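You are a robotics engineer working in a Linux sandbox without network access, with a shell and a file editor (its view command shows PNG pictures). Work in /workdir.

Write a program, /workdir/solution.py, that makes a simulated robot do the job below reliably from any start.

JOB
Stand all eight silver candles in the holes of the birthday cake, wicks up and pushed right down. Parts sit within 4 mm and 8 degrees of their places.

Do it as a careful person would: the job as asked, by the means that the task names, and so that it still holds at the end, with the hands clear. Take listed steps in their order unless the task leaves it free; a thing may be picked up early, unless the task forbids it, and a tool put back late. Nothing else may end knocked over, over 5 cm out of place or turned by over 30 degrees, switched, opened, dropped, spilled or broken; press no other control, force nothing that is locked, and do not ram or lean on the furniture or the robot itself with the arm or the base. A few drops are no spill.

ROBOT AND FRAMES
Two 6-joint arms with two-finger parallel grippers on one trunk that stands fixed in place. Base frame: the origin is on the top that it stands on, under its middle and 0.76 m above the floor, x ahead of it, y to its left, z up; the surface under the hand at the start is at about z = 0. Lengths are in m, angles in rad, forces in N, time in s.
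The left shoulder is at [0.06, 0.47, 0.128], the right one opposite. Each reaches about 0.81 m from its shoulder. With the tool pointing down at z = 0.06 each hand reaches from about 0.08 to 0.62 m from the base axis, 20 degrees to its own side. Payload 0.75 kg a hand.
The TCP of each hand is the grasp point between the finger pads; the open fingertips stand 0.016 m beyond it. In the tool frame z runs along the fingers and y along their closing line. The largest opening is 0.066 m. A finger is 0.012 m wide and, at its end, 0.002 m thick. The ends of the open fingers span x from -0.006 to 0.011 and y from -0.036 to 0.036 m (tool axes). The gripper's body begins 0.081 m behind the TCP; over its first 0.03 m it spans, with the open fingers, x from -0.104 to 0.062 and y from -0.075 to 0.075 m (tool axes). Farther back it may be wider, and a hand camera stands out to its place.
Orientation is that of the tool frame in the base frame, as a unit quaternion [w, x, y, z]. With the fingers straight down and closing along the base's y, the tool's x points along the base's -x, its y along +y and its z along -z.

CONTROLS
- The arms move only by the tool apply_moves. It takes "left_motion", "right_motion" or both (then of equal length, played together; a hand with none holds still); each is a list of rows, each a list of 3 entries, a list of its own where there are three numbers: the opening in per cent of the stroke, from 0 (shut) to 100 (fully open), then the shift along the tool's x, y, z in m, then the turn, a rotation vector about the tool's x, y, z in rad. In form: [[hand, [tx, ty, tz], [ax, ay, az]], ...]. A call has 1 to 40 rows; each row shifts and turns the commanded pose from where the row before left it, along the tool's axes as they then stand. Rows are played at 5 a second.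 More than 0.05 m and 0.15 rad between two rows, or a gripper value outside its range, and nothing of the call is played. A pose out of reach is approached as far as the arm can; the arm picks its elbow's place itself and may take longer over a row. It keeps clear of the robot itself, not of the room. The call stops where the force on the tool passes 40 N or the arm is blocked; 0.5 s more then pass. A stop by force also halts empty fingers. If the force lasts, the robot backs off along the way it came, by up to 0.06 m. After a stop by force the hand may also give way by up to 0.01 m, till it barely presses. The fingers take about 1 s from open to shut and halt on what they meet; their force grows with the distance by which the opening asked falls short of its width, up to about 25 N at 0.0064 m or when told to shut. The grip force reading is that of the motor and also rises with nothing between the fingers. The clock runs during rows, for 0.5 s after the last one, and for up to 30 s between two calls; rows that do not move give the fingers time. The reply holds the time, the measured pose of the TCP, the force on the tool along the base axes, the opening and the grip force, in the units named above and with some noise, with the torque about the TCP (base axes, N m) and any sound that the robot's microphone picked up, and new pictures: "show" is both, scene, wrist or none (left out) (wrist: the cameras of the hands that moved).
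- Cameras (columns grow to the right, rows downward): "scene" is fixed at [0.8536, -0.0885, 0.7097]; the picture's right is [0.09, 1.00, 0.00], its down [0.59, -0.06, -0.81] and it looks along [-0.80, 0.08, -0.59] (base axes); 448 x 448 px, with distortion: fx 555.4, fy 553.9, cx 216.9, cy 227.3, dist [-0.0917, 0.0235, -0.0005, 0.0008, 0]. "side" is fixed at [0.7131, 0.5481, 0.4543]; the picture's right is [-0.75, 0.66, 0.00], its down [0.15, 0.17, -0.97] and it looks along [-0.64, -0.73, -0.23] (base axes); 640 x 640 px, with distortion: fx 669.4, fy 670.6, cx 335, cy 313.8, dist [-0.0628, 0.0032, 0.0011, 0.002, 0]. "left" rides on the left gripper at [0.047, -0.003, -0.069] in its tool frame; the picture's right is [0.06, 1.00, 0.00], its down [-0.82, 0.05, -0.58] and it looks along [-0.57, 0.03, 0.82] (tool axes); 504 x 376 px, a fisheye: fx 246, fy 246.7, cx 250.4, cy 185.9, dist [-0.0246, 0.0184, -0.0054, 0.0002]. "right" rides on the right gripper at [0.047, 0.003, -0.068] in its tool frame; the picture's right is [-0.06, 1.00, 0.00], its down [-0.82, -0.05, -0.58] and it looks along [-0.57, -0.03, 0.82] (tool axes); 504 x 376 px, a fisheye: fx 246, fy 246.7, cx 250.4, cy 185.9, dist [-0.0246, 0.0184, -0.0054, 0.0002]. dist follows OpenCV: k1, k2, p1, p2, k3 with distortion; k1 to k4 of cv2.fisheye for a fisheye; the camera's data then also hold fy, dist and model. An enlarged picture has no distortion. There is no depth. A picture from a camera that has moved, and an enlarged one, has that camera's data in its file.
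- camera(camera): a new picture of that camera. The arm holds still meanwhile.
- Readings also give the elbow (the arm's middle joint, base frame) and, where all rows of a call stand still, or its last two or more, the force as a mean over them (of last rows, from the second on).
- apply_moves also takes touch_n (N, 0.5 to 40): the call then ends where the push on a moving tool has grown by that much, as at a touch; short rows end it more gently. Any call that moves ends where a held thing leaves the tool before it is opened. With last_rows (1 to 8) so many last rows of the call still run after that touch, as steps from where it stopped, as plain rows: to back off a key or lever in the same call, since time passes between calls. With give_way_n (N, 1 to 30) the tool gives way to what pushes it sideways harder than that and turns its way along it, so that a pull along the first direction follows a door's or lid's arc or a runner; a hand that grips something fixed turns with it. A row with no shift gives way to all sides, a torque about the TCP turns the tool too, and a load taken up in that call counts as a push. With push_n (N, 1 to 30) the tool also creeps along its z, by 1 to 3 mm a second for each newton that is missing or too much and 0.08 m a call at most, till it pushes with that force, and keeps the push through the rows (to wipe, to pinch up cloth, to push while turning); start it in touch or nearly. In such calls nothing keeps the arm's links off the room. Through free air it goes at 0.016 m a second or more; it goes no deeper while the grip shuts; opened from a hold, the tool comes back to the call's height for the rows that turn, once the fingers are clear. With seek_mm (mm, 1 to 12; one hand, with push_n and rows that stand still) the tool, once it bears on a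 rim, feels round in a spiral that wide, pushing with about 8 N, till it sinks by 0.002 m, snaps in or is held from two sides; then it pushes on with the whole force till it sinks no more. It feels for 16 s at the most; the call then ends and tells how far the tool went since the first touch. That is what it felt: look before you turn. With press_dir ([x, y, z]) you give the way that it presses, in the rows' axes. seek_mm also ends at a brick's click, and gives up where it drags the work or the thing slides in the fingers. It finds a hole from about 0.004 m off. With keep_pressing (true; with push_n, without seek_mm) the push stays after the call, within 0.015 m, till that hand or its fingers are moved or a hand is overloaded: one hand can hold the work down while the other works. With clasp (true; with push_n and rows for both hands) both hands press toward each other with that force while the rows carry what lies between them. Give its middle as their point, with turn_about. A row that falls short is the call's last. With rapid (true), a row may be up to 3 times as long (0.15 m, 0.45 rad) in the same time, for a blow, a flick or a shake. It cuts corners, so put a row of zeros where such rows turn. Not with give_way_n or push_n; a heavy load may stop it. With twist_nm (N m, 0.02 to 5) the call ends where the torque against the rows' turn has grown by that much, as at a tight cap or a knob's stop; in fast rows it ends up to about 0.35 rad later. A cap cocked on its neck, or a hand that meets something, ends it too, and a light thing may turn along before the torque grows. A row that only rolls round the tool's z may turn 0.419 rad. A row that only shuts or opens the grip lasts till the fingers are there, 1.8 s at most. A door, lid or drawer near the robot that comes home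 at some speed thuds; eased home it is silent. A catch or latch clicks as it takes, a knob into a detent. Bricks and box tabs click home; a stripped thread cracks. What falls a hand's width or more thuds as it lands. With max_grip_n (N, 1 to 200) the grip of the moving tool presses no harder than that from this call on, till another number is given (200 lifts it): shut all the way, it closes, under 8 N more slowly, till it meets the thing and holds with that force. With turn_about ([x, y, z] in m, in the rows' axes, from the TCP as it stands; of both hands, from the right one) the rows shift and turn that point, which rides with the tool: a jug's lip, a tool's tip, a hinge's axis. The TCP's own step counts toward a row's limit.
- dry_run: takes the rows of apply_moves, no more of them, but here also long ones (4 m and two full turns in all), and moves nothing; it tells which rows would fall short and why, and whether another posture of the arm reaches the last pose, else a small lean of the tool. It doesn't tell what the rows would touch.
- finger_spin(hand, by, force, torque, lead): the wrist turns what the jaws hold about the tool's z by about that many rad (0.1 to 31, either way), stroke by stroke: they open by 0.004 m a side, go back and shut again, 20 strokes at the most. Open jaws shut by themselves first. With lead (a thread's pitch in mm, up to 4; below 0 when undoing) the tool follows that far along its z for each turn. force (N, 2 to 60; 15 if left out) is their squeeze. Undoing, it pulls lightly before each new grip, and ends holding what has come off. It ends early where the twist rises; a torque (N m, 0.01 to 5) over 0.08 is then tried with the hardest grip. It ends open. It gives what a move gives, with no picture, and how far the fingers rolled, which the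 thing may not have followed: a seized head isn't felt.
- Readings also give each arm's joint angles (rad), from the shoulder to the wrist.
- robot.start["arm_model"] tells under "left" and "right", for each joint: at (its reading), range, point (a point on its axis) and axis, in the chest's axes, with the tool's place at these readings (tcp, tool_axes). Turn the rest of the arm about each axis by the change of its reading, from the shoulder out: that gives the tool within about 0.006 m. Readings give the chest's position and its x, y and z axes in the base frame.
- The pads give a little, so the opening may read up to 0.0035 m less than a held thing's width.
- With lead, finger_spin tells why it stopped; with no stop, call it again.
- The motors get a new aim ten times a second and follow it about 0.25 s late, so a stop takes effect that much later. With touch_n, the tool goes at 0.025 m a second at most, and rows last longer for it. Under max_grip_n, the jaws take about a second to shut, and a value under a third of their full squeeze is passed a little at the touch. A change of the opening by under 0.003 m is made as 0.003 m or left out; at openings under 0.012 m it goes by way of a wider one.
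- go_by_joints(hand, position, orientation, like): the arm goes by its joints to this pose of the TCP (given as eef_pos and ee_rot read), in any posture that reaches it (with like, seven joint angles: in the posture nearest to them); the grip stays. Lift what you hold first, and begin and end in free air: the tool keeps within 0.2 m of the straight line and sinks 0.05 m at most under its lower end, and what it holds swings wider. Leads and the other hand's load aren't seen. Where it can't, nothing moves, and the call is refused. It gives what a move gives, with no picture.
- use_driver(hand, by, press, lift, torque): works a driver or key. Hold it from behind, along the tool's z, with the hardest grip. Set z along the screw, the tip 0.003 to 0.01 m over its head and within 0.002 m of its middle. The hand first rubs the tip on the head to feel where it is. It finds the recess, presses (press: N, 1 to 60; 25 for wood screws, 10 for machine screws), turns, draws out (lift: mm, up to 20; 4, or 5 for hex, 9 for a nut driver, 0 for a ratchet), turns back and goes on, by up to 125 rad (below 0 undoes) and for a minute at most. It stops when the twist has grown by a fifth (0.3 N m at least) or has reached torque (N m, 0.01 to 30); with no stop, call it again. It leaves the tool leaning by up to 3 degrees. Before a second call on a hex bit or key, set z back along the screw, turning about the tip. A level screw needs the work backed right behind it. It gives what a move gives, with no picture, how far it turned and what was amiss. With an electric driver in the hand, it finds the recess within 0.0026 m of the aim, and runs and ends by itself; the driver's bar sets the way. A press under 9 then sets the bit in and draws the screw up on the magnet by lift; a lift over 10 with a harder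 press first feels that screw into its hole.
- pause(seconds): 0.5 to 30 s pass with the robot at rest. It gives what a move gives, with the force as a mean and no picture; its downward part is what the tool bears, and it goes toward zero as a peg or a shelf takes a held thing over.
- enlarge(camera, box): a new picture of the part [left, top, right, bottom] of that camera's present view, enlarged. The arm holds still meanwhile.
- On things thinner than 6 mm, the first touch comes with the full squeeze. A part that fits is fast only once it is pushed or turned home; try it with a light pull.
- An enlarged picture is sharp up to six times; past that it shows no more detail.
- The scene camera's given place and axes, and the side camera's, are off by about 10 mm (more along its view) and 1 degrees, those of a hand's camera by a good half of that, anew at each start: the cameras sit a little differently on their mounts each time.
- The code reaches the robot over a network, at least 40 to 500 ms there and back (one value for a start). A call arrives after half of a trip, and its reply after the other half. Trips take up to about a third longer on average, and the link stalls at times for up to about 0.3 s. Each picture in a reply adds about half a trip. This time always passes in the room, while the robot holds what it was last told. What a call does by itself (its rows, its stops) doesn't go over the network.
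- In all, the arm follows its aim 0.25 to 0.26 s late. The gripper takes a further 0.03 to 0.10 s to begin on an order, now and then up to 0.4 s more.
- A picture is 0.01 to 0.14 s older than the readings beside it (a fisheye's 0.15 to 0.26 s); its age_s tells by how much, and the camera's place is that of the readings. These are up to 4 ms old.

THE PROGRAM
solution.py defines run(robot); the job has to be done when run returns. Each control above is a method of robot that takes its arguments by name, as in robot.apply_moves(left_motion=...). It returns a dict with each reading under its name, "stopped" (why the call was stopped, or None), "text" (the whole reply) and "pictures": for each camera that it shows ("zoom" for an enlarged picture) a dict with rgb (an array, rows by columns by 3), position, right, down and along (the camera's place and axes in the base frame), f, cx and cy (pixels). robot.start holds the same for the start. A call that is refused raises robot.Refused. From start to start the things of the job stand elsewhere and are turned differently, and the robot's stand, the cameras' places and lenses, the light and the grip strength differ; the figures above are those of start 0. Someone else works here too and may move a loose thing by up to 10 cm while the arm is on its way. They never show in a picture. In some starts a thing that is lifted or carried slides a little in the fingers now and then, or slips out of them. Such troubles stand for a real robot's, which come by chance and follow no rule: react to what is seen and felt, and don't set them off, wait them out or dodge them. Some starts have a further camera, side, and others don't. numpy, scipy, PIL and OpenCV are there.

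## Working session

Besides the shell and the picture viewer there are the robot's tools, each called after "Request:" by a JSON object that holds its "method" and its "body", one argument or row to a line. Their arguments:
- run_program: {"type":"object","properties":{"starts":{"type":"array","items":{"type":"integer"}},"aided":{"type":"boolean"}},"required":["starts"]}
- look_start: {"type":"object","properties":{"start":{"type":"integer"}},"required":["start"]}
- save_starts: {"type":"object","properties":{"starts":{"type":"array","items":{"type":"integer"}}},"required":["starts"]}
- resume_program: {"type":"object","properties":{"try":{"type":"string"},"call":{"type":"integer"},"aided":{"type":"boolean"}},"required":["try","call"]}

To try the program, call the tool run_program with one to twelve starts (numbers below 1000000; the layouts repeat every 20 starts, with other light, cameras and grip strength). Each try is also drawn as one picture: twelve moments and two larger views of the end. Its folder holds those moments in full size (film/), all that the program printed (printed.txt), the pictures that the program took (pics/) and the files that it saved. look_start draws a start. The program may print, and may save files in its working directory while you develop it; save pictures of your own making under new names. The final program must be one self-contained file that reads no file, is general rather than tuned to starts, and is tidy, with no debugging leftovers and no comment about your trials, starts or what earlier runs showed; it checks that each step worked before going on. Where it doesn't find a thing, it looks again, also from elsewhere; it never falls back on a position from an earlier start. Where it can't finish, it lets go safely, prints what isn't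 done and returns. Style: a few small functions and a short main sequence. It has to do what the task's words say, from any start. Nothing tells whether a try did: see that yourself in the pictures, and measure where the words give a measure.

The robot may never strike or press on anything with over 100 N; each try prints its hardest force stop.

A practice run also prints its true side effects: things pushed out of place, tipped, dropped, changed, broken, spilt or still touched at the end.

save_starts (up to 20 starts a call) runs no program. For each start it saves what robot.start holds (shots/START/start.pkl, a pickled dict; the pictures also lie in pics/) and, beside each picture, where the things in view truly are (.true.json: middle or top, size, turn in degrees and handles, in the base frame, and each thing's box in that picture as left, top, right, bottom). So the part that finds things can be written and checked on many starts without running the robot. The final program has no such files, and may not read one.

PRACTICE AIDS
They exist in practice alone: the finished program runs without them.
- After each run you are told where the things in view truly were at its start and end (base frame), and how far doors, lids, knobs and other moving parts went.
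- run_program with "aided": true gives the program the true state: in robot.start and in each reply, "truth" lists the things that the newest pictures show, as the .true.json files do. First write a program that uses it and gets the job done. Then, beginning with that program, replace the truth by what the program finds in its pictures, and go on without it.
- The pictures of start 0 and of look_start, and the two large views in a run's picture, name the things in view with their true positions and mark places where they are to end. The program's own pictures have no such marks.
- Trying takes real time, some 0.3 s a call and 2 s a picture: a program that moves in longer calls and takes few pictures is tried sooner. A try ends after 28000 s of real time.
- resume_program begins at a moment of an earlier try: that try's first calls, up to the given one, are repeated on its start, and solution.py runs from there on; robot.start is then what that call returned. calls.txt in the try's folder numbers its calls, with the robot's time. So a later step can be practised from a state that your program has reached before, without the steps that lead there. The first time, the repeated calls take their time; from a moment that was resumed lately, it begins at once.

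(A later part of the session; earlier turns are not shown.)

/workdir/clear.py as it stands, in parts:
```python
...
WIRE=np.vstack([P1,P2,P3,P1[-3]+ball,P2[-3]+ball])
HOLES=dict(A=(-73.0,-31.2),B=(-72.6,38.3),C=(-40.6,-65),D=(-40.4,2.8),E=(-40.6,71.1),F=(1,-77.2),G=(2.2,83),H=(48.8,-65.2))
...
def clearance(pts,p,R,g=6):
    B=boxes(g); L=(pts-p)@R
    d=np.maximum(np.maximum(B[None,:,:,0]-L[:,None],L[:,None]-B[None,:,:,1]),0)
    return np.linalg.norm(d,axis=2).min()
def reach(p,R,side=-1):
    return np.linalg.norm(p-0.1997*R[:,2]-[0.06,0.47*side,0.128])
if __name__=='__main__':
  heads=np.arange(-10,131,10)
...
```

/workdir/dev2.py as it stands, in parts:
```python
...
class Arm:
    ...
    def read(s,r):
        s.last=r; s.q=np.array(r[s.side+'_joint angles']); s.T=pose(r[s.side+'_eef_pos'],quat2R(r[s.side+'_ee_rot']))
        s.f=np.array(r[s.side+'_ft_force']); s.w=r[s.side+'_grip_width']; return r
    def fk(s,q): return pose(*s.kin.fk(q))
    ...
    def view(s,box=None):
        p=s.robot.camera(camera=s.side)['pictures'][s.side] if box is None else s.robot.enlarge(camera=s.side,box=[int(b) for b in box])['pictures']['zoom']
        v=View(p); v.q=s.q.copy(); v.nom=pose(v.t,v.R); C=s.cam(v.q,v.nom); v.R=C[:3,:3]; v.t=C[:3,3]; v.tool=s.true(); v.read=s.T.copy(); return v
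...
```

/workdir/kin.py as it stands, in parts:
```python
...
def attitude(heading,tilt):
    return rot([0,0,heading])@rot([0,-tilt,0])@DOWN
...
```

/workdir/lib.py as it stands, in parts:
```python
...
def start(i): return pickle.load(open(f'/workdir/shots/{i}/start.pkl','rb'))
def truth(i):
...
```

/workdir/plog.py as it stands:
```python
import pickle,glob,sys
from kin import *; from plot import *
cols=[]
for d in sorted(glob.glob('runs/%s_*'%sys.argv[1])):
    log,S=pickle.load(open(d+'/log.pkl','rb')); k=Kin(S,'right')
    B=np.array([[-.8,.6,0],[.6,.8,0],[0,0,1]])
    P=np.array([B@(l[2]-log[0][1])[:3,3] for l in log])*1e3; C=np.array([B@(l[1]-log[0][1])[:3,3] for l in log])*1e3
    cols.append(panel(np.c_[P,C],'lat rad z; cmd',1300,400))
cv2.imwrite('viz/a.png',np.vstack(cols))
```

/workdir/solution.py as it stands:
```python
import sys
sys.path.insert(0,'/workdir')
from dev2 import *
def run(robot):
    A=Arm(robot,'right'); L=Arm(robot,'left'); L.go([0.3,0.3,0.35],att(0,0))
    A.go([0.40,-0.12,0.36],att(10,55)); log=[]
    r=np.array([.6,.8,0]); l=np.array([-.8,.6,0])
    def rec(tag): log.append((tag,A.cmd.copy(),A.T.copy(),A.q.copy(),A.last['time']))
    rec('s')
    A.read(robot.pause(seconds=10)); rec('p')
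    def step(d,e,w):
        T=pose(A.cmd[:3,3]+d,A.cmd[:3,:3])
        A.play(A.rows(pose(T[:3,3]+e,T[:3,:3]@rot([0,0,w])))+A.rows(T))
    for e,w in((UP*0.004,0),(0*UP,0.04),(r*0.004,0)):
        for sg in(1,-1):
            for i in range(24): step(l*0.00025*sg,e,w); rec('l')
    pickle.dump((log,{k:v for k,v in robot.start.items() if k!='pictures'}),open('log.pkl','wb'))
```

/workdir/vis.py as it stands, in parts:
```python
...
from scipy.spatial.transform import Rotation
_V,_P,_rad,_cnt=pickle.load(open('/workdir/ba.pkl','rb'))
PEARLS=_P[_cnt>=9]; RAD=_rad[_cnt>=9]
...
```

Request:
{"method": "run_program", "body": {
  "starts": [0],
  "aided": true
}}

```text
start 0: the program ran to its end; ended at 212 s after 147 calls; force stops 0; side effects: none; picture: runs/011_start0/film.png
truly, at the start (base frame, m): silver birthday candle middle [0.203, 0.124, 0.072], turned 179.0 degrees; silver birthday candle middle [0.202, 0.082, 0.072], turned 179.0 degrees; silver birthday candle middle [0.202, 0.04, 0.072], turned 179.0 degrees; silver birthday candle middle [0.201, -0.002, 0.072], turned 179.0 degrees; silver birthday candle middle [0.2, -0.044, 0.072], turned 179.0 degrees; silver birthday candle middle [0.199, -0.086, 0.072], turned 179.0 degrees; silver birthday candle middle [0.199, -0.128, 0.072], turned 179.0 degrees; silver birthday candle middle [0.198, -0.17, 0.072], turned 179.0 degrees; pearl cake pick middle [0.496, -0.138, 0.242], turned -90.0 degrees; pearl cake pick middle [0.496, 0.01, 0.237], turned 90.0 degrees; chocolate birthday cake middle [0.47, -0.07, 0.157], turned 0.0 degrees; pearl cake pick middle [0.561, -0.066, 0.252], turned 0.0 degrees; glass cake stand middle [0.47, -0.07, 0.053], turned 180.0 degrees; lighter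 safety slide middle [0.285, -0.28, 0.011], slid to -0.0 (shut 0.0, open 0.008); lighter trigger middle [0.289, -0.314, 0.011], slid to -0.0 (shut 0.0, open 0.007); red candle lighter middle [0.305, -0.304, 0.011], turned 20.0 degrees
truly, at the end (base frame, m): silver birthday candle middle [0.203, 0.124, 0.072], turned 179.0 degrees; silver birthday candle middle [0.202, 0.082, 0.072], turned 179.0 degrees; silver birthday candle middle [0.202, 0.04, 0.072], turned 179.0 degrees; silver birthday candle middle [0.201, -0.002, 0.072], turned 179.0 degrees; silver birthday candle middle [0.2, -0.044, 0.072], turned 179.0 degrees; silver birthday candle middle [0.199, -0.086, 0.072], turned 179.0 degrees; silver birthday candle middle [0.199, -0.128, 0.072], turned 179.0 degrees; silver birthday candle middle [0.198, -0.17, 0.072], turned 179.0 degrees; pearl cake pick middle [0.496, -0.138, 0.242], turned -90.0 degrees; pearl cake pick middle [0.561, -0.066, 0.252], turned 0.0 degrees; pearl cake pick middle [0.496, 0.01, 0.237], turned 90.0 degrees; chocolate birthday cake middle [0.47, -0.07, 0.157], turned 0.0 degrees; glass cake stand middle [0.47, -0.07, 0.053], turned 180.0 degrees; black mobile phone middle [0.29, 0.44, 0.005], turned -80.0 degrees; greeting card middle [0.501, 0.52, 0.074], turned -85.0 degrees; lighter safety slide middle [0.285, -0.28, 0.011], slid to -0.0 (shut 0.0, open 0.008)
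truly, parts that move: lighter safety slide slides from 0 (shut) to 8 (open) mm: -0 at the start, -0 to -0 on the way, -0 at the end; lighter trigger slides from 0 (shut) to 7 (open) mm: -0 at the start, -0 to -0 on the way, -0 at the end; phone side button slides from 0 (shut) to 1 (open) mm: -0 at the start, -0 to -0 on the way, -0 at the end
```

```bash
cd /workdir && python3 plog.py 011
```

```text
(no output)
```

View /workdir/viz/a.png

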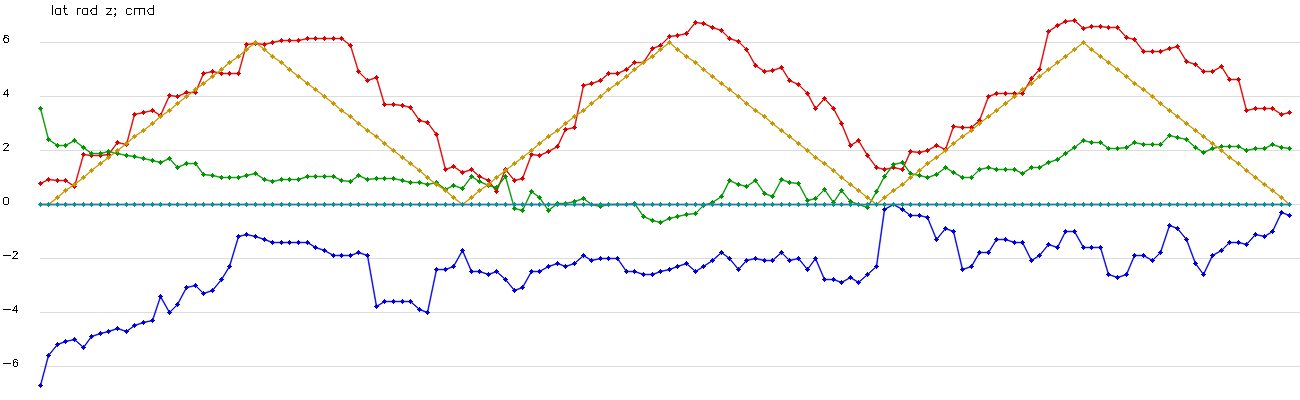

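```bash
cd /workdir
python3 - <<'E'
from clear import *
S=start(0); k=Kin(S,'right')
heads=np.arange(90,136,5)
h=np.array(HOLES['H'])/1e3
a=np.linspace(0,2*np.pi,120); CAKE=np.vstack([np.c_[r*np.cos(a)+.0016,r*np.sin(a)+.003,0*a+z] for r,z in((.114,.186),(.114,.17),(.114,.15),(.108,.192),(.1,.192),(.09,.192),(.08,.192),(.07,.192))])
for g in (0.05,0.06,0.07):
    print('g',g,'heads',heads)
    for t in (55,60,65,70,75,80,85,90):
        row=[]
        for hd in heads:
            R=attitude(np.radians(hd),np.radians(t))
            c=min(clearance(WIRE,np.r_[h,z+g],R,w) for z,w in((0.168,12),(0.18,4),(0.2,4)))
            c2=clearance(CAKE,np.r_[h,0.165+g],R,12)
            r=reach(np.r_[h+[.468,-.073],0.205+g],R)
            row.append('%2d/%2d/%3d'%(c*1e3,c2*1e3,r*1e3))
        print('  t',t,' '.join(row))
q,e=k.ik(np.r_[h+[.468,-.073],0.26],attitude(np.radians(110),np.radians(75)),[.4,.5,0,1,1.4,1.5,-1.5]); print(q*57.3,e)
E
```

```text
g 0.05 heads [ 90  95 100 105 110 115 120 125 130 135]
  t 55  0/ 8/543  0/ 8/555  0/ 8/568  0/ 8/581  0/ 8/594  3/ 8/607  6/ 8/620 10/ 8/632 13/ 8/645 16/ 8/657
  t 60  0/ 9/534  0/ 8/547  0/ 8/560  0/ 8/574  0/ 9/588  3/ 9/602  7/ 9/616 10/ 9/629 13/ 9/643 16/ 9/656
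  t 65  0/ 9/525  0/ 9/539  0/ 9/553  0/ 9/568  0/ 9/583  3/ 9/597  7/ 9/612 10/10/626 13/ 9/640 16/ 9/654
  t 70  0/11/517  0/11/531  0/10/547  0/10/562  0/10/577  3/10/593  7/10/608 10/10/623 14/10/637 16/10/652
  t 75  0/12/509  0/12/525  0/12/540  0/12/556  0/12/572  4/12/588  7/12/604 11/12/619 14/12/634 17/12/649
  t 80  0/ 8/503  0/ 9/518  0/10/535  0/10/551  2/10/567  5/10/584  8/10/600 12/10/616 16/10/631 19/10/646
  t 85  0/ 4/497  0/ 6/513  0/ 7/529  0/ 7/546  4/ 8/563  8/ 8/579 11/ 8/596 15/ 8/612 18/ 8/628 21/ 8/643
  t 90  0/ 1/492  0/ 2/508  0/ 4/525  1/ 4/542  5/ 5/559  9/ 5/575 12/ 6/592 16/ 6/608 19/ 6/624 22/ 5/640
g 0.06 heads [ 90  95 100 105 110 115 120 125 130 135]
  t 55  0/18/547  0/18/560  0/18/572  0/18/585  0/18/598  4/18/611  7/18/624 10/18/636 14/18/649 16/18/661
  t 60  0/18/538  0/18/551  0/18/564  0/18/578  0/18/592  4/19/606  7/19/619 11/19/633 14/19/646 16/19/659
  t 65  0/19/529  0/19/543  0/19/557  0/19/572  0/19/586  4/19/601  7/19/615 11/19/630 14/19/644 16/19/657
  t 70  0/21/521  0/21/535  0/20/550  0/20/565  0/20/581  4/20/596  7/20/611 11/20/626 14/20/641 17/20/655
  t 75  0/21/513  0/22/528  0/22/544  0/22/559  0/22/575  4/22/591  8/22/607 11/22/622 14/22/637 17/22/652
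  t 80  0/17/506  0/18/522  0/20/538  0/20/554  0/20/570  4/20/586  8/20/603 11/20/618 14/20/634 17/20/649
  t 85  0/12/500  0/14/516  0/16/532  0/17/549  0/18/565  4/18/582  8/18/598 11/18/615 15/18/630 18/18/646
  t 90  0/ 8/494  0/10/511  0/12/527  0/13/544  1/14/561  5/15/578  9/15/594 12/15/611 16/15/627 19/15/642
g 0.07 heads [ 90  95 100 105 110 115 120 125 130 135]
  t 55  0/28/552  0/28/564  0/28/577  0/28/589  0/28/602  4/28/615  8/28/628 10/28/640 13/28/653 15/28/665
  t 60  0/28/542  0/28/555  0/28/569  0/28/582  0/28/596  4/29/610  8/29/623 11/29/637 14/29/650 17/29/663
  t 65  0/29/533  0/29/547  0/29/561  0/29/576  0/29/590  4/29/605  8/29/619 11/29/633 14/29/647 17/29/661
  t 70  0/30/525  0/30/539  0/30/554  0/30/569  0/30/584  4/30/599  8/30/614 11/30/629 14/30/644 17/30/658
  t 75  0/30/517  0/31/532  0/32/547  0/32/563  0/32/579  4/32/594  8/32/610 11/32/625 14/32/640 17/32/655
  t 80  0/26/509  0/27/525  0/28/541  0/30/557  0/30/573  4/30/589  8/30/606 11/30/621 15/30/637 17/30/652
  t 85  0/21/503  0/23/519  0/24/535  0/26/552  0/27/568  5/27/585  8/28/601 12/28/617 15/28/633 18/27/648
  t 90  0/17/497  0/18/513  0/20/530  0/21/547  1/23/564  5/23/580  8/24/597 12/24/613 15/24/629 18/23/644
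[ 16.1  41.7   0.   48.5  74.9  93.8 -91.2] 7.534767242331282e-07
```

```bash
cd /workdir
python3 - <<'E'
from lib import *; from kin import *
from vis import PEARLS,RAD
np.set_printoptions(precision=4,suppress=True,linewidth=200)
for i in (0,3,9):
    S=start(i); print(S['chest position'],S['chest axes'],S['arm_model']['left']['axis'],S['arm_model']['left']['at'])
seen={}
for i in range(20):
    for t in truth(i):
        if 'silver' in t['name']: continue
        seen.setdefault(t['name'],set()).add((tuple(t['centre']),tuple(t.get('size',[]))))
for k,v in seen.items():
    c=np.array([a for a,b in v]); print(k,len(v),c.min(0),c.max(0),list(v)[0][1])
E
```

```text
[-0.0, 0.0001, 0.1279] [[1.0, -0.0004, 0.0], [0.0004, 1.0, 0.0], [0.0, 0.0, 1.0]] [[0.0, 0.0, -1.0], [0.8653, 0.5013, 0.0], [0.0, 0.0, 0.0], [0.8653, 0.5013, 0.0], [-0.4269, 0.7369, -0.5242], [0.866, 0.5001, -0.0022], [0.0092, -0.0117, 0.9999]] [1.0458, 0.32917, 0.0, 0.68993, 0.00262, 2.13733, 1.04109]
[-0.0002, 0.0001, 0.128] [[1.0, 0.0, 0.0], [0.0, 1.0, 0.0], [0.0, 0.0, 1.0]] [[0.0, 0.0, -1.0], [0.8641, 0.5033, 0.0], [0.0, 0.0, 0.0], [0.8641, 0.5033, 0.0], [-0.4355, 0.7476, -0.5014], [0.8642, 0.5032, -0.0002], [0.0078, -0.0129, 0.9999]] [1.04336, 0.28397, 0.0, 0.76149, 0.00017, 2.11115, 1.03952]
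[0.0001, 0.0002, 0.1281] [[1.0, -0.0004, 0.0], [0.0004, 1.0, 0.0], [0.0, 0.0, 1.0]] [[0.0, 0.0, -1.0], [0.0017, 1.0, 0.0], [0.0, 0.0, 0.0], [0.0017, 1.0, 0.0], [-0.95, 0.0016, -0.3123], [0.0008, 1.0, 0.0027], [0.013, -0.0027, 0.9999]] [0.00175, -0.33336, 0.0, 1.58668, -0.00279, 1.90136, -0.00384]
pearl cake pick 10 [ 0.496 -0.238  0.237] [0.561 0.011 0.252] (0.113, 0.012, 0.155)
chocolate birthday cake 3 [ 0.47  -0.17   0.157] [ 0.47  -0.07   0.157] (0.228, 0.228, 0.123)
glass cake stand 3 [ 0.47  -0.17   0.053] [ 0.47  -0.07   0.053] (0.342, 0.337, 0.105)
lighter safety slide 2 [ 0.285 -0.33   0.011] [ 0.285 -0.28   0.011] ()
lighter trigger 1 [ 0.289 -0.314  0.011] [ 0.289 -0.314  0.011] ()
red candle lighter 2 [ 0.305 -0.354  0.011] [ 0.305 -0.304  0.011] (0.246, 0.051, 0.021)
greeting card 3 [0.501 0.42  0.074] [0.501 0.52  0.074] (0.105, 0.056, 0.148)
black mobile phone 3 [0.29  0.34  0.005] [0.29  0.44  0.005] (0.074, 0.152, 0.01)
phone side button 2 [0.324 0.358 0.005] [0.324 0.408 0.005] ()
wooden candle block 7 [ 0.202 -0.053  0.016] [ 0.233 -0.029  0.016] (0.33, 0.05, 0.032)
blue flip cap 1 [ 0.172 -0.621  0.197] [ 0.172 -0.621  0.197] ()
camera power button 1 [ 0.242 -0.448  0.06 ] [ 0.242 -0.448  0.06 ] ()
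camera shutter button 1 [ 0.218 -0.441  0.06 ] [ 0.218 -0.441  0.06 ] ()
blue shaker lid 1 [ 0.124 -0.629  0.179] [ 0.124 -0.629  0.179] (0.093, 0.092, 0.049)
black compact camera 1 [ 0.25 -0.45  0.03] [ 0.25 -0.45  0.03] (0.1, 0.028, 0.06)
camera battery flap 1 [ 0.2   -0.437  0.029] [ 0.2   -0.437  0.029] ()
camera wrist strap 1 [ 0.359 -0.472  0.002] [ 0.359 -0.472  0.002] ()
```

```bash
cd /workdir && cat > core.py <<'E'
import cv2
import numpy as np
from numpy.linalg import inv, norm
from scipy import ndimage
from scipy.optimize import least_squares
from scipy.spatial import cKDTree
from scipy.spatial.transform import Rotation

X, Y, Z = np.eye(3)
import pickle
_V,_P,_rad,_cnt=pickle.load(open('/workdir/ba.pkl','rb'))
_c,_s=np.cos(0.0065),np.sin(0.0065)
PEARLS=(_P[_cnt>=9]-[0.0016,0.003,0])@np.array([[_c,_s,0],[-_s,_c,0],[0,0,1]]); PEARL_RADII=_rad[_cnt>=9]
CAKE_TOP = 0.191
HOLES = np.array([(47.6, -68, 191), (0, 80, 191), (0, -80, 191), (-42.4, 67.8, 191), (-42, 0, 191),
                  (-42.4, -67.8, 191), (-74.3, 34.7, 191), (-74.3, -34.7, 191)]) / 1000
WIRES = [[(24.4, v - 3, z) for v, z in ((-12, 191), (-18, 235), (-33, 271), (-47, 293), (-62, 309), (-88, 320), (-102, 317), (-113, 302), (-117, 286), (-117, 250))],
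         [(24.4, v - 3, z) for v, z in ((26, 191), (32, 235), (47, 265), (70, 292), (94, 307), (120, 307), (131, 302), (139, 282), (139, 241))],
         [(u, 1, z) for u, z in ((57, 191), (60, 240), (68, 290), (83, 330), (98, 340), (113, 335), (121, 310), (121, 275))]]
LENGTH, RADIUS, RACK_FLOOR, RACK_TOP, DEPTH, GRIP = 0.117, 0.00275, 0.008, 0.032, 0.028, 0.063
RING, CARRY = 0.22, 0.29


def unit(v):
    return v / np.maximum(norm(v, axis=-1, keepdims=True), 1e-12)


def rot(v):
    return cv2.Rodrigues(np.asarray(v, float))[0]


def rotvec(R):
    return Rotation.from_matrix(R).as_rotvec()


def pose(position, R=np.eye(3)):
    T = np.eye(4)
    T[:3, :3], T[:3, 3] = R, position
    return T


def apply(T, points):
    return np.asarray(points) @ T[:3, :3].T + T[:3, 3]


def level(angle):
    return np.stack([np.cos(angle), np.sin(angle), 0 * angle], -1)


def bearing(v):
    return np.arctan2(v[..., 1], v[..., 0])


def attitude(heading, tilt):
    """Tool axes for fingers that lean out of the vertical by tilt and point along heading."""
    return rot(heading * Z) @ rot((np.pi - tilt) * Y)


def dots(corners, gap=0.005):
    return np.vstack([np.linspace(a, b, int(norm(b - a) / gap) + 2) for a, b in zip(corners, corners[1:])])


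class View:
    """A hand camera's picture together with the camera's pose T."""

    def __init__(self, picture):
        self.rgb = picture["rgb"]
        self.light = np.sqrt(self.rgb.astype(np.float32) / 255)
        self.f = np.array([picture["f"], picture.get("fy", picture["f"])])
        self.c = np.array([picture["cx"], picture["cy"]])
        self.lens = [*picture["dist"][::-1], 1] if picture.get("model") == "fisheye" else None
        axes = np.array([picture["right"], picture["down"], picture["along"]]).T
        self.T = pose(picture["position"], rot(rotvec(axes)))

    def project(self, points):
        d = apply(inv(self.T), points)
        if self.lens is None:
            return d[..., :2] / np.maximum(d[..., 2:], 1e-4) * self.f + self.c
        angle = np.arctan2(norm(d[..., :2], axis=-1), d[..., 2])[..., None]
        return unit(d[..., :2]) * angle * np.polyval(self.lens, angle ** 2) * self.f + self.c

    def rays(self, pixels):
        m = (pixels - self.c) / self.f
        if self.lens is None:
            return unit(np.c_[m, np.ones(len(m))])
        angle = size = norm(m, axis=1, keepdims=True)
        for _ in range(5):
            angle = size / np.polyval(self.lens, angle ** 2)
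        return np.c_[unit(m) * np.sin(angle), np.cos(angle)]

    def sample(self, points):
        uv = self.project(points).astype(np.float32)
        return cv2.remap(self.light, uv, None, cv2.INTER_LINEAR, borderValue=[np.nan] * 3)


def white_spots(view):
    """Directions and angular radii of the small round white things in a picture."""
    grey = view.light.min(2)
    scales = np.geomspace(1, 12, 10)
    S = np.array([-s * s * cv2.Laplacian(cv2.GaussianBlur(grey, (0, 0), s), cv2.CV_32F) for s in scales])
    k, y, x = np.nonzero(((S == ndimage.maximum_filter(S, 3)) & (S > 0.08))[:-1, 3:-3, 3:-3])
    n = np.array([[S[k, y + 3 + i, x + 3 + j] for j in (-1, 0, 1)] for i in (-1, 0, 1)])
    gx, gy = (n[1, 2] - n[1, 0]) / 2, (n[2, 1] - n[0, 1]) / 2
    xx, yy = n[1, 2] + n[1, 0] - 2 * n[1, 1], n[2, 1] + n[0, 1] - 2 * n[1, 1]
    xy = (n[2, 2] + n[0, 0] - n[2, 0] - n[0, 2]) / 4
    det = xx * yy - xy * xy
    ok = det > 0.19 * (xx + yy) ** 2
    pixels = np.c_[x, y][ok] + 3 - np.c_[yy * gx - xy * gy, xx * gy - xy * gx][ok] / det[ok, None]
    rays = view.rays(pixels)
    return rays, norm(view.rays(pixels + [1, 0]) - rays, axis=1) * scales[k[ok]] * 1.414


def fit_pearls(rays, sizes, guess, trust=0.01):
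    """Refine a camera pose in the cake's frame on the sugar pearls; gives a match score and the pose."""
    tree, T = cKDTree(rays), guess
    prior = np.diag([(0.0003 * 0.25 / trust) ** 2] * 3 + [(0.0003 / trust) ** 2] * 3) / 0.2 ** 2
    for slack in (5, 5, 4, 3, 2.5, 2, 1.5, 1.2, 1, 1):
        d = apply(inv(T), PEARLS)
        far, e = norm(d, axis=1), unit(d)
        gap, j = tree.query(e)
        gap, own = gap * far * 1000, cKDTree(e)
        ok = (gap < slack) & (own.query(rays[j])[1] == np.arange(len(e)))
        ok &= np.abs(np.log(sizes[j] * far / PEARL_RADII)) < 0.6
        if slack < 2:
            ok &= own.query(e, 2)[0][:, 1] * far > 1.6 * PEARL_RADII
        if ok.sum() < 5:
            return 0, guess
        e, w = e[ok], np.repeat(1 / (1 + (2.5 * gap[ok] / slack) ** 2), 3)
        turn, shift = -np.cross(np.eye(3), e[:, None]), (np.eye(3) - e[..., None] * e[:, None]) / far[ok, None, None]
        J = np.concatenate([turn, shift], 2).reshape(-1, 6)
        back = inv(T) @ guess
        x = np.linalg.solve(J.T * w @ J + prior,
                            J.T * w @ (e - rays[j[ok]]).ravel() + prior @ np.r_[rotvec(back[:3, :3]), back[:3, 3]])
        T = T @ pose(x[3:], rot(x[:3]))
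    return np.exp(-(gap[ok] / 0.4) ** 2 / 2).sum(), T


def find_cake(view):
    """Search a picture for the pattern of pearls; gives a match score and the camera's pose in the cake's frame."""
    rays, sizes = white_spots(view)
    d, height = rays @ view.T[:3, :3].T, view.T[2, 3] - PEARLS[:, 2].mean()
    far = height / np.maximum(-d[:, 2], 1e-3)
    spots = (d @ [1, 1j, 0] * far)[(far * sizes > 0.001) & (far * sizes < 0.005) & (far < 0.5)]
    if len(spots) < 8:
        return 0, view.T
    def cell(z):
        return tuple(np.clip(part * 1000 + 500.5, 0, 999).astype(int) for part in (z.real, z.imag))
    empty = np.ones((1000, 1000), np.uint8)
    empty[cell(spots)] = 0
    near = np.exp(-(cv2.distanceTransform(empty, cv2.DIST_L2, 3) / 3) ** 2) + 0.1
    near = np.maximum(np.log(near / cv2.blur(near, (25, 25))), -0.3)
    pearls, (i, j), guesses = PEARLS @ [1, 1j, 0], np.nonzero(~np.eye(len(spots), dtype=bool)), []
    pairs = np.random.default_rng(0).choice(pearls, (150, 2))
    for a, b in pairs[np.abs(pairs[:, 0] - pairs[:, 1]) > 0.07][:60]:
        scale = (spots[i] - spots[j]) / (a - b)
        ok = np.abs(np.log(np.abs(scale) + 1e-9)) < 0.2
        scale, centre = scale[ok], spots[i[ok]] - scale[ok] * a
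        votes = near[cell(scale[:, None] * pearls + centre[:, None])].sum(1)
        guesses += [(votes[k], scale[k], -centre[k] / scale[k]) for k in np.argsort(-votes)[:2]]
    fits = [fit_pearls(rays, sizes, pose([at.real, at.imag, view.T[2, 3] - height + height / abs(scale)],
                                         rot(-np.angle(scale) * Z) @ view.T[:3, :3]), 0.03)
            for _, scale, at in sorted(guesses, key=lambda g: -g[0])[:25]]
    return max(fits, key=lambda fit: fit[0], default=(0, view.T))


class Arm:
    """One arm with its hand camera. Poses given to it and by it are corrected for the errors of its readings."""

    def __init__(self, robot, side):
        self.robot, self.side, start = robot, side, robot.start
        model, chest = start["arm_model"][side], pose(start["chest position"], np.transpose(start["chest axes"]))
        points = apply(chest, [*model["point"], model["tcp"]])
        self.shoulder, self.links = points[1], norm(points[[3, 5, 7]] - points[[1, 3, 5]], axis=1)
        self.note(start)
        self.aim, self.opening = self.reading, 100.0
        self.mount = inv(self.reading) @ View(start["pictures"][side]).T
        self.errors, self.cake, self.sights = np.zeros(12), None, []

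    def note(self, reply):
        w, *xyz = reply[self.side + "_ee_rot"]
        self.reading = pose(reply[self.side + "_eef_pos"], Rotation.from_quat([*xyz, w]).as_matrix())
        self.width = reply[self.side + "_grip_width"]
        self.reply = reply

    def joints(self, T):
        upper, fore, hand = self.links
        wrist = T[:3, 3] - hand * T[:3, 2] - self.shoulder
        bend = np.arccos(np.clip((wrist @ wrist - upper ** 2 - fore ** 2) / (2 * upper * fore), -1, 1))
        lean = np.arccos(unit(wrist)[2]) - np.arctan2(fore * np.sin(bend), upper + fore * np.cos(bend))
        M = (rot(bearing(wrist) * Z) @ rot((lean + bend) * Y)).T @ T[:3, :3]
        return np.array([bearing(wrist), lean, bend, bearing(M[:, 2]), np.arccos(M[2, 2]), np.arctan2(M[2, 1], -M[2, 0])])

    def place(self, q):
        upper = rot(q[0] * Z) @ rot(q[1] * Y)
        fore = upper @ rot(q[2] * Y)
        hand = fore @ rot(q[3] * Z) @ rot(q[4] * Y) @ rot(q[5] * Z)
        return pose(self.shoulder + self.links @ [upper[:, 2], fore[:, 2], hand[:, 2]], hand)

    def reaches(self, T):
        q = np.degrees(self.joints(T))
        return 24 < q[2] < 140 and abs(q[3]) < 150 and 22 < q[4] < 118 and abs(q[5]) < 160

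    @property
    def tool(self):
        return self.place(self.joints(self.reading) + self.errors[:6])

    def camera(self, reading, errors):
        return self.place(self.joints(reading) + errors[:6]) @ self.mount @ pose(errors[9:], rot(errors[6:9]))

    def look(self, around=None):
        """A new picture; enlarged round the given points, if any."""
        if around is None:
            view = self.wide = View(self.robot.camera(camera=self.side)["pictures"][self.side])
        else:
            self.wide.T = self.camera(self.reading, self.errors)
            uv, size = self.wide.project(around), np.array(self.wide.rgb.shape[1::-1])
            half = np.clip(np.ptp(uv, axis=0).max() / 2 + 10, 40, 180)
            middle = np.clip((uv.min(0) + uv.max(0)) / 2, half, size - half)
            box = np.r_[middle - half, middle + half].astype(int).tolist()
            view = View(self.robot.enlarge(camera=self.side, box=box)["pictures"]["zoom"])
        view.reading = self.reading = view.T @ inv(self.mount)
        view.T = self.camera(self.reading, self.errors)
        return view

    def calibrate(self):
        """Fit the joints' offsets, the camera's seat and the cake's place to the sightings of the cake."""
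        def misfit(x):
            cake, out = pose(x[12:15], rot(x[15] * Z)), []
            for reading, seen in self.sights:
                gap = inv(self.camera(reading, x[:12])) @ cake @ seen
                out += [gap[:3, 3] / 0.0005, rotvec(gap[:3, :3]) / 0.002]
            spread = [0.005, 0.015, 0.02, 0.03, 0.03, 0.05] + [0.008] * 3 + [0.004] * 3
            return np.concatenate(out + [x[:12] / spread, [x[14] / 0.0005]])
        cake = self.camera(self.sights[-1][0], self.errors) @ inv(self.sights[-1][1])
        fit = least_squares(misfit, np.r_[self.errors, cake[:3, 3], bearing(cake[:3, 0])], loss="soft_l1", f_scale=2)
        self.errors, self.cake = fit.x[:12], pose(fit.x[12:15], rot(fit.x[15] * Z))
        return fit.fun.std()

    def play(self, path, **options):
        rows = []
        for T in path:
            step, self.aim = inv(self.aim) @ T, T
            rows.append([self.opening, step[:3, 3].tolist(), rotvec(step[:3, :3]).tolist()])
        for i in range(0, len(rows), 40):
            reply = self.robot.apply_moves(**{self.side + "_motion": rows[i:i + 40]}, **options)
            self.note(reply)
            if reply["stopped"]:
                print("STOPPED", reply["stopped"])
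                self.aim = self.reading
                return False
        return True

    def go(self, T, step=0.025, round_cake=False):
        """Move to a pose, in a straight line or on a bow round the cake; the wrist turns joint by joint."""
        first, last = self.joints(self.aim), self.joints(T) - self.errors[:6]
        a, b = self.aim[:3, 3], self.place(last)[:3, 3]
        n = int(max(norm(b - a) / step, np.abs(last - first).sum() / 0.14)) + 1
        points = np.linspace(a, b, n + 1)[1:]
        if round_cake:
            centre = self.cake[:3, 3]
            ends = np.array([a, b]) - centre
            radii, angles = np.linspace(*np.c_[norm(ends[:, :2], axis=1), bearing(-ends)], n + 1)[1:].T
            points[:, :2] = (centre - radii[:, None] * level(angles))[:, :2]
        return self.play([pose(p, self.place(q)[:3, :3]) for p, q in zip(points, np.linspace(first, last, n + 1)[1:])])

    def settle(self, T, within=0.0015):
        """Move to a pose and take up the lag of the soft joints."""
        for _ in range(8):
            gap = self.joints(T) - self.joints(self.tool)
            if norm((T - self.tool)[:3, 3]) < within:
                break
            self.shift(gap)

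    def shift(self, dq, step=0.01):
        q = self.joints(self.aim)
        n = int(max(norm((self.place(q + dq) - self.aim)[:3, 3]) / step, np.abs(dq).sum() / 0.14)) + 1
        return self.play([self.place(q + dq * (i + 1) / n) for i in range(n)])

    def grip(self, width):
        self.opening = min(100.0, 100 * width / 0.066)
        self.play([self.aim])


def hand_boxes(opening):
    """The hand as boxes in the tool frame: x, y and z ranges."""
    half = opening * 500
    boxes = [((-25, 25), (-75, 75), (-103, -77)), ((-30, 30), (-35, 35), (-240, -95)), ((-104, -20), (-21, 21), (-140, -98)),
             ((20, 64), (-9, 9), (-90, -68)), ((-28, 28), (-half - 28, half + 28), (-78, -44))]
    for z in range(-44, 16, 5):
        x, y = np.interp(z, [-50, -38, 16], [28, 20, 6]), half + np.interp(z, [-60, -35, 16], [28, 25, 2])
        boxes.append(((-x, x), (-y, y), (z, z + 5)))
    return np.array(boxes) / 1000


def clearance(points, T, opening):
    boxes, local = hand_boxes(opening), apply(inv(T), points)[:, None]
    local = local[norm(local[:, 0] + 0.11 * Z, axis=1) < 0.18]
    return norm(np.maximum(np.maximum(boxes[..., 0] - local, local - boxes[..., 1]), 0), axis=2).min(initial=0.05)


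def cake_points(filled):
    """Points on the cake, its stand, its picks and its candles, in the cake's frame."""
    ring = level(np.linspace(0, 2 * np.pi, 100))
    rims = [r * ring + z * Z for r, z in ((0.171, 0.105), (0.15, 0.1), (0.114, 0.15), (0.114, 0.19), (0.09, 0.192), (0.065, 0.192))]
    wires = [dots(np.array(wire) / 1000) for wire in WIRES]
    balls = [wire[-2] + 0.006 * ring[::12] for wire in wires]
    return np.vstack(rims + wires + balls + [dots([hole, hole + 0.1 * Z]) for hole in filled])
E
cat > tplan.py <<'E'
from core import *; import lib,time,sys
class Rb: pass
def ring_point(cake,p,d):
    rel=(p-cake[:3,3])*[1,1,0]; b=rel@d
    return p-d*(b+np.sqrt(b*b+RING**2-rel@rel))
def rack_points(row,others):
    a=unit(row[-1]-row[0]); n=np.cross(Z,a)
    top=[dots([row[0]-0.02*a+k*n,row[-1]+0.02*a+k*n],0.01)*[1,1,0]+RACK_TOP*Z for k in(-0.025,0,0.025)]
    pole=[dots([0.035*d,0.035*d+0.5*Z],0.02) for d in level(np.arange(0,6.3,0.8))]
    return np.vstack(top+pole+[dots([c*[1,1,0]+0.03*Z,c*[1,1,0]+0.135*Z]) for c in others])
def best(arm,points,tilt,options):
    out=[]
    for key,R,stops in options:
        if all(arm.reaches(pose(p,R)) for p,_ in stops):
            out.append((min(clearance(points,pose(p,R),w) for p,w in stops),key))
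    return out
if __name__=='__main__':
  for st in map(int,sys.argv[1:]):
    r=Rb(); r.start=lib.start(st); A=Arm(r,'right'); T=lib.truth(st)
    print(st,np.degrees(A.joints(A.reading)),np.abs(A.place(A.joints(A.reading))-A.reading).max())
    cy=[t for t in T if 'pick' in t['name'] and t['yaw']==90][0]['centre'][1]-0.08; K=pose([0.47,cy,0])
    row=np.array(sorted([t['centre'] for t in T if 'silver' in t['name']],key=lambda c:c[1]))
    for i,h in enumerate(apply(K,HOLES)):
        pts=np.vstack([apply(K,cake_points(HOLES[:i])),rack_points(row,row[i+1:])]); s='%d '%i
        for t in (50,55,60,65,70,75,80):
            O=[];P=[];c=row[i]*[1,1,0]+(RACK_FLOOR+GRIP)*Z
            for hd in range(-20,131,5):
                R=attitude(np.radians(hd),np.radians(t)); d=level(np.radians(hd)); seat=h+(GRIP-DEPTH)*Z; hov=h+(GRIP+0.015)*Z
                for a in (hd,hd-25):
                    e=ring_point(K,hov,level(np.radians(a)))
                    O.append(((hd,a),R,[(seat,.012),(seat-0.025*d,.012),(hov,.004),(hov*.8+e*.2,.004),(hov*.6+e*.4,.004),(e,.004)]))
                P.append((hd,R,[(c,.025),(c-0.035*d,.025),(c-0.035*d+0.08*Z,.025),(c+0.06*Z,0.004),(c+0.14*Z,0.004)]))
            o=best(A,pts,t,O); p=best(A,pts,t,P)
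            f=lambda o:('%2d@%s'%(max(o)[0]*1e3,str(max(o)[1]).replace(' ','')) if o else '--')
            s+=' t%d %s/%s'%(t,f(o),f(p))
        print(s)
E
time python3 tplan.py 12 18 9
```

```text
12 [ 2.39024082e-02 -7.87907096e+00  7.96773432e+01 -1.21380929e-01
  1.08774575e+02 -1.29180536e-01] 3.3306690738754696e-16
0  t50  0@(100,100)/23@85 t55  0@(105,80)/22@85 t60  0@(105,105)/23@80 t65  0@(110,85)/23@85 t70  1@(20,20)/19@30 t75  0@(110,85)/19@25 t80  3@(115,90)/19@25
1  t50 17@(10,10)/18@35 t55 18@(5,-20)/18@35 t60 14@(15,15)/18@30 t65  8@(-5,-5)/18@30 t70  2@(-5,-5)/19@30 t75  3@(-10,-10)/19@25 t80  0@(-10,-10)/19@20
2  t50 18@(20,20)/18@40 t55 18@(-15,-40)/18@35 t60 19@(20,20)/18@30 t65 20@(20,20)/18@30 t70 16@(20,20)/19@30 t75 12@(20,20)/19@30 t80 12@(25,25)/19@20
3  t50 18@(45,45)/18@35 t55 18@(45,45)/18@35 t60 19@(5,-20)/18@30 t65 20@(0,-25)/18@30 t70 21@(0,-25)/19@30 t75 20@(-15,-15)/19@30 t80 16@(-5,-30)/19@30
4  t50 18@(0,0)/18@40 t55 19@(-5,-30)/18@40 t60 20@(5,5)/18@40 t65 17@(5,5)/18@55 t70 12@(5,5)/18@55 t75  7@(0,0)/18@40 t80  3@(0,0)/18@40
5  t50 19@(60,60)/18@50 t55 19@(60,60)/18@50 t60 20@(60,60)/17@50 t65 20@(60,60)/18@55 t70 21@(60,60)/17@50 t75 22@(60,60)/18@50 t80 20@(60,60)/18@45
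6  t50 19@(-15,-15)/19@55 t55 20@(-15,-15)/18@55 t60 20@(-5,-30)/18@55 t65 21@(-20,-20)/18@55 t70 22@(-20,-20)/17@55 t75 22@(-20,-20)/17@15 t80 21@(-20,-20)/17@15
7  t50 20@(25,25)/23@90 t55 20@(25,25)/23@95 t60 20@(25,25)/24@55 t65 21@(25,25)/21@55 t70 22@(25,25)/17@55 t75 22@(20,20)/14@55 t80 21@(25,25)/11@55
18 [ 60.07776211  32.47995805  24.47894182  -0.12519436 123.9075144
  59.77952473] 5.551115123125783e-16
0  t50  0@(100,100)/23@110 t55  0@(105,80)/23@110 t60  0@(105,105)/24@105 t65  0@(110,85)/24@110 t70  1@(20,20)/24@110 t75  0@(110,85)/24@110 t80  3@(115,90)/25@110
1  t50 17@(10,10)/23@95 t55 18@(5,-20)/23@100 t60 14@(15,15)/23@100 t65  8@(-5,-5)/23@100 t70  2@(-5,-5)/21@105 t75  3@(-10,-10)/17@105 t80  0@(-10,-10)/14@20
2  t50 18@(20,20)/23@95 t55 18@(-15,-40)/23@100 t60 19@(20,20)/19@85 t65 20@(20,20)/18@50 t70 16@(20,20)/19@45 t75 12@(20,20)/18@35 t80 12@(25,25)/17@30
3  t50 18@(45,45)/23@95 t55 18@(45,45)/23@100 t60 19@(5,-20)/18@50 t65 20@(0,-25)/18@50 t70 21@(0,-25)/18@50 t75 20@(-5,-30)/19@45 t80 16@(-5,-30)/18@35
4  t50 18@(0,0)/23@105 t55 19@(-5,-30)/23@100 t60 20@(5,5)/18@55 t65 17@(5,5)/18@50 t70 12@(5,5)/19@50 t75  7@(0,0)/19@50 t80  3@(0,0)/19@45
5  t50 19@(60,60)/23@100 t55 19@(60,60)/23@105 t60 20@(60,60)/17@105 t65 20@(60,60)/11@60 t70 21@(60,60)/11@60 t75 22@(60,60)/ 2@55 t80 20@(60,60)/ 0@105
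6  t50 19@(-15,-15)/23@130 t55 20@(-15,-15)/23@110 t60 20@(-5,-30)/17@130 t65 21@(-20,-20)/10@105 t70 22@(-20,-20)/ 4@120 t75 22@(-20,-20)/ 0@105 t80 21@(-20,-20)/ 0@105
7  t50 20@(25,25)/23@110 t55 20@(25,25)/23@110 t60 20@(25,25)/17@105 t65 21@(25,25)/10@120 t70 22@(25,25)/ 3@130 t75 22@(20,20)/ 0@105 t80 21@(25,25)/ 0@105
9 [ 49.02091312   8.53085312  57.75382396  -0.12829164 114.3731412
  48.85404934] 3.3306690738754696e-16
0  t50  0@(105,80)/18@130 t55  0@(110,85)/18@130 t60  0@(110,85)/18@15 t65  3@(115,90)/18@15 t70  0@(110,85)/19@15 t75  0@(110,85)/18@5 t80  0@(110,85)/16@-10
1  t50 18@(-5,-5)/19@110 t55 18@(5,5)/18@20 t60 19@(-15,-15)/18@15 t65 16@(-15,-15)/19@15 t70 11@(-15,-15)/19@15 t75 12@(-20,-20)/19@15 t80  8@(-20,-20)/19@10
2  t50 18@(20,20)/20@100 t55 18@(-15,-15)/19@105 t60 19@(15,15)/18@105 t65 16@(15,15)/17@110 t70 11@(15,15)/18@15 t75 10@(50,50)/18@15 t80 15@(45,45)/18@10
3  t50 18@(45,45)/23@95 t55 18@(40,40)/23@90 t60 19@(5,5)/19@105 t65 20@(10,10)/18@110 t70 21@(5,5)/19@15 t75 20@(-5,-30)/19@15 t80 16@(-10,-35)/19@10
4  t50 18@(0,0)/23@95 t55 19@(0,0)/23@90 t60 21@(0,0)/19@50 t65 18@(0,0)/18@25 t70 12@(0,0)/18@20 t75  7@(0,0)/18@25 t80  3@(0,0)/18@25
5  t50 19@(60,60)/20@50 t55 19@(60,60)/20@50 t60 20@(60,60)/19@50 t65 20@(60,60)/18@40 t70 21@(60,60)/18@40 t75 22@(60,60)/17@35 t80 20@(60,60)/18@35
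6  t50 20@(-20,-20)/20@50 t55 20@(-15,-40)/20@50 t60 20@(-15,-40)/19@50 t65 21@(-15,-40)/18@40 t70 22@(-20,-45)/18@40 t75 22@(-20,-45)/17@30 t80 21@(-20,-45)/18@30
7  t50 20@(25,25)/23@50 t55 20@(25,25)/23@-10 t60 20@(25,25)/24@-10 t65 21@(25,25)/25@-10 t70 22@(25,25)/26@-10 t75 22@(20,20)/27@-10 t80 21@(25,25)/25@-10
real	0m16.816s
user	0m16.758s
sys	0m0.152s
```

```bash
cd /workdir && python3 - <<'E'
from tplan import *
r=Rb(); r.start=lib.start(0); A=Arm(r,'right')
for cy in(-0.07,-0.17):
  K=pose([0.47,cy,0]); h=apply(K,HOLES)[0]; pts=apply(K,cake_points([]))
  for t in(70,80):
    for hd in (112,116,120,124):
        R=attitude(np.radians(hd),np.radians(t)); d=level(np.radians(hd)); seat=h+(GRIP-DEPTH)*Z; hov=h+(GRIP+0.012)*Z; e=ring_point(K,hov,Y)
        print(cy,t,hd,' | '.join('%2d b%2d p%3d'%(clearance(pts,pose(p,R),w)*1e3,*np.degrees(A.joints(pose(p,R)))[[2,4]]) for p,w in [(seat,.012),(seat-0.025*d,.012),(hov,.004),(hov*.8+e*.2,.004),(hov*.6+e*.4,.004),(e,.004)]))
E
```

```text
-0.07 70 112  1 b36 p 94 |  6 b34 p 97 |  7 b27 p 97 |  6 b32 p 99 |  6 b36 p101 | 50 b41 p109
-0.07 70 116  4 b27 p 99 | 10 b24 p102 | 10 b14 p102 |  7 b23 p104 |  6 b28 p106 | 50 b34 p113
-0.07 70 120  6 b15 p104 | 13 b 0 p109 | 13 b 0 p108 |  9 b 4 p110 |  5 b16 p111 | 50 b26 p118
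-0.07 70 124  9 b 0 p110 | 17 b 0 p112 | 16 b 0 p111 | 10 b 0 p114 |  4 b 0 p116 | 50 b15 p123
-0.07 80 112  1 b40 p 94 | 10 b39 p 97 |  7 b34 p 96 |  4 b38 p 98 |  6 b41 p101 | 50 b45 p110
-0.07 80 116  4 b32 p 99 | 13 b29 p102 | 10 b25 p100 |  6 b30 p103 |  5 b34 p105 | 50 b39 p114
-0.07 80 120  7 b22 p103 | 17 b15 p106 | 13 b 8 p105 |  8 b19 p107 |  5 b25 p109 | 50 b31 p118
-0.07 80 124 11 b 0 p109 | 20 b 0 p111 | 16 b 0 p109 |  9 b 0 p112 |  4 b 9 p114 | 50 b22 p122
-0.17 70 112  1 b46 p102 |  6 b43 p105 |  7 b39 p105 |  6 b40 p107 |  6 b41 p110 | 50 b37 p120
-0.17 70 116  4 b40 p106 | 10 b35 p109 | 10 b32 p109 |  7 b34 p112 |  6 b34 p115 | 50 b30 p124
-0.17 70 120  6 b33 p111 | 13 b26 p114 | 13 b23 p114 |  9 b25 p116 |  5 b27 p119 | 50 b22 p128
-0.17 70 124  9 b24 p115 | 17 b11 p120 | 16 b 8 p119 | 10 b14 p121 |  4 b16 p124 | 50 b10 p133
-0.17 80 112  1 b49 p104 | 10 b46 p106 |  7 b44 p105 |  4 b45 p108 |  6 b45 p111 | 50 b41 p121
-0.17 80 116  4 b43 p108 | 13 b38 p110 | 10 b37 p109 |  6 b38 p112 |  5 b39 p115 | 50 b34 p124
-0.17 80 120  7 b36 p112 | 17 b29 p115 | 13 b29 p113 |  8 b31 p116 |  5 b32 p119 | 50 b27 p128
-0.17 80 124 11 b28 p116 | 20 b17 p119 | 16 b19 p117 |  9 b21 p120 |  4 b23 p123 | 50 b17 p132
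```

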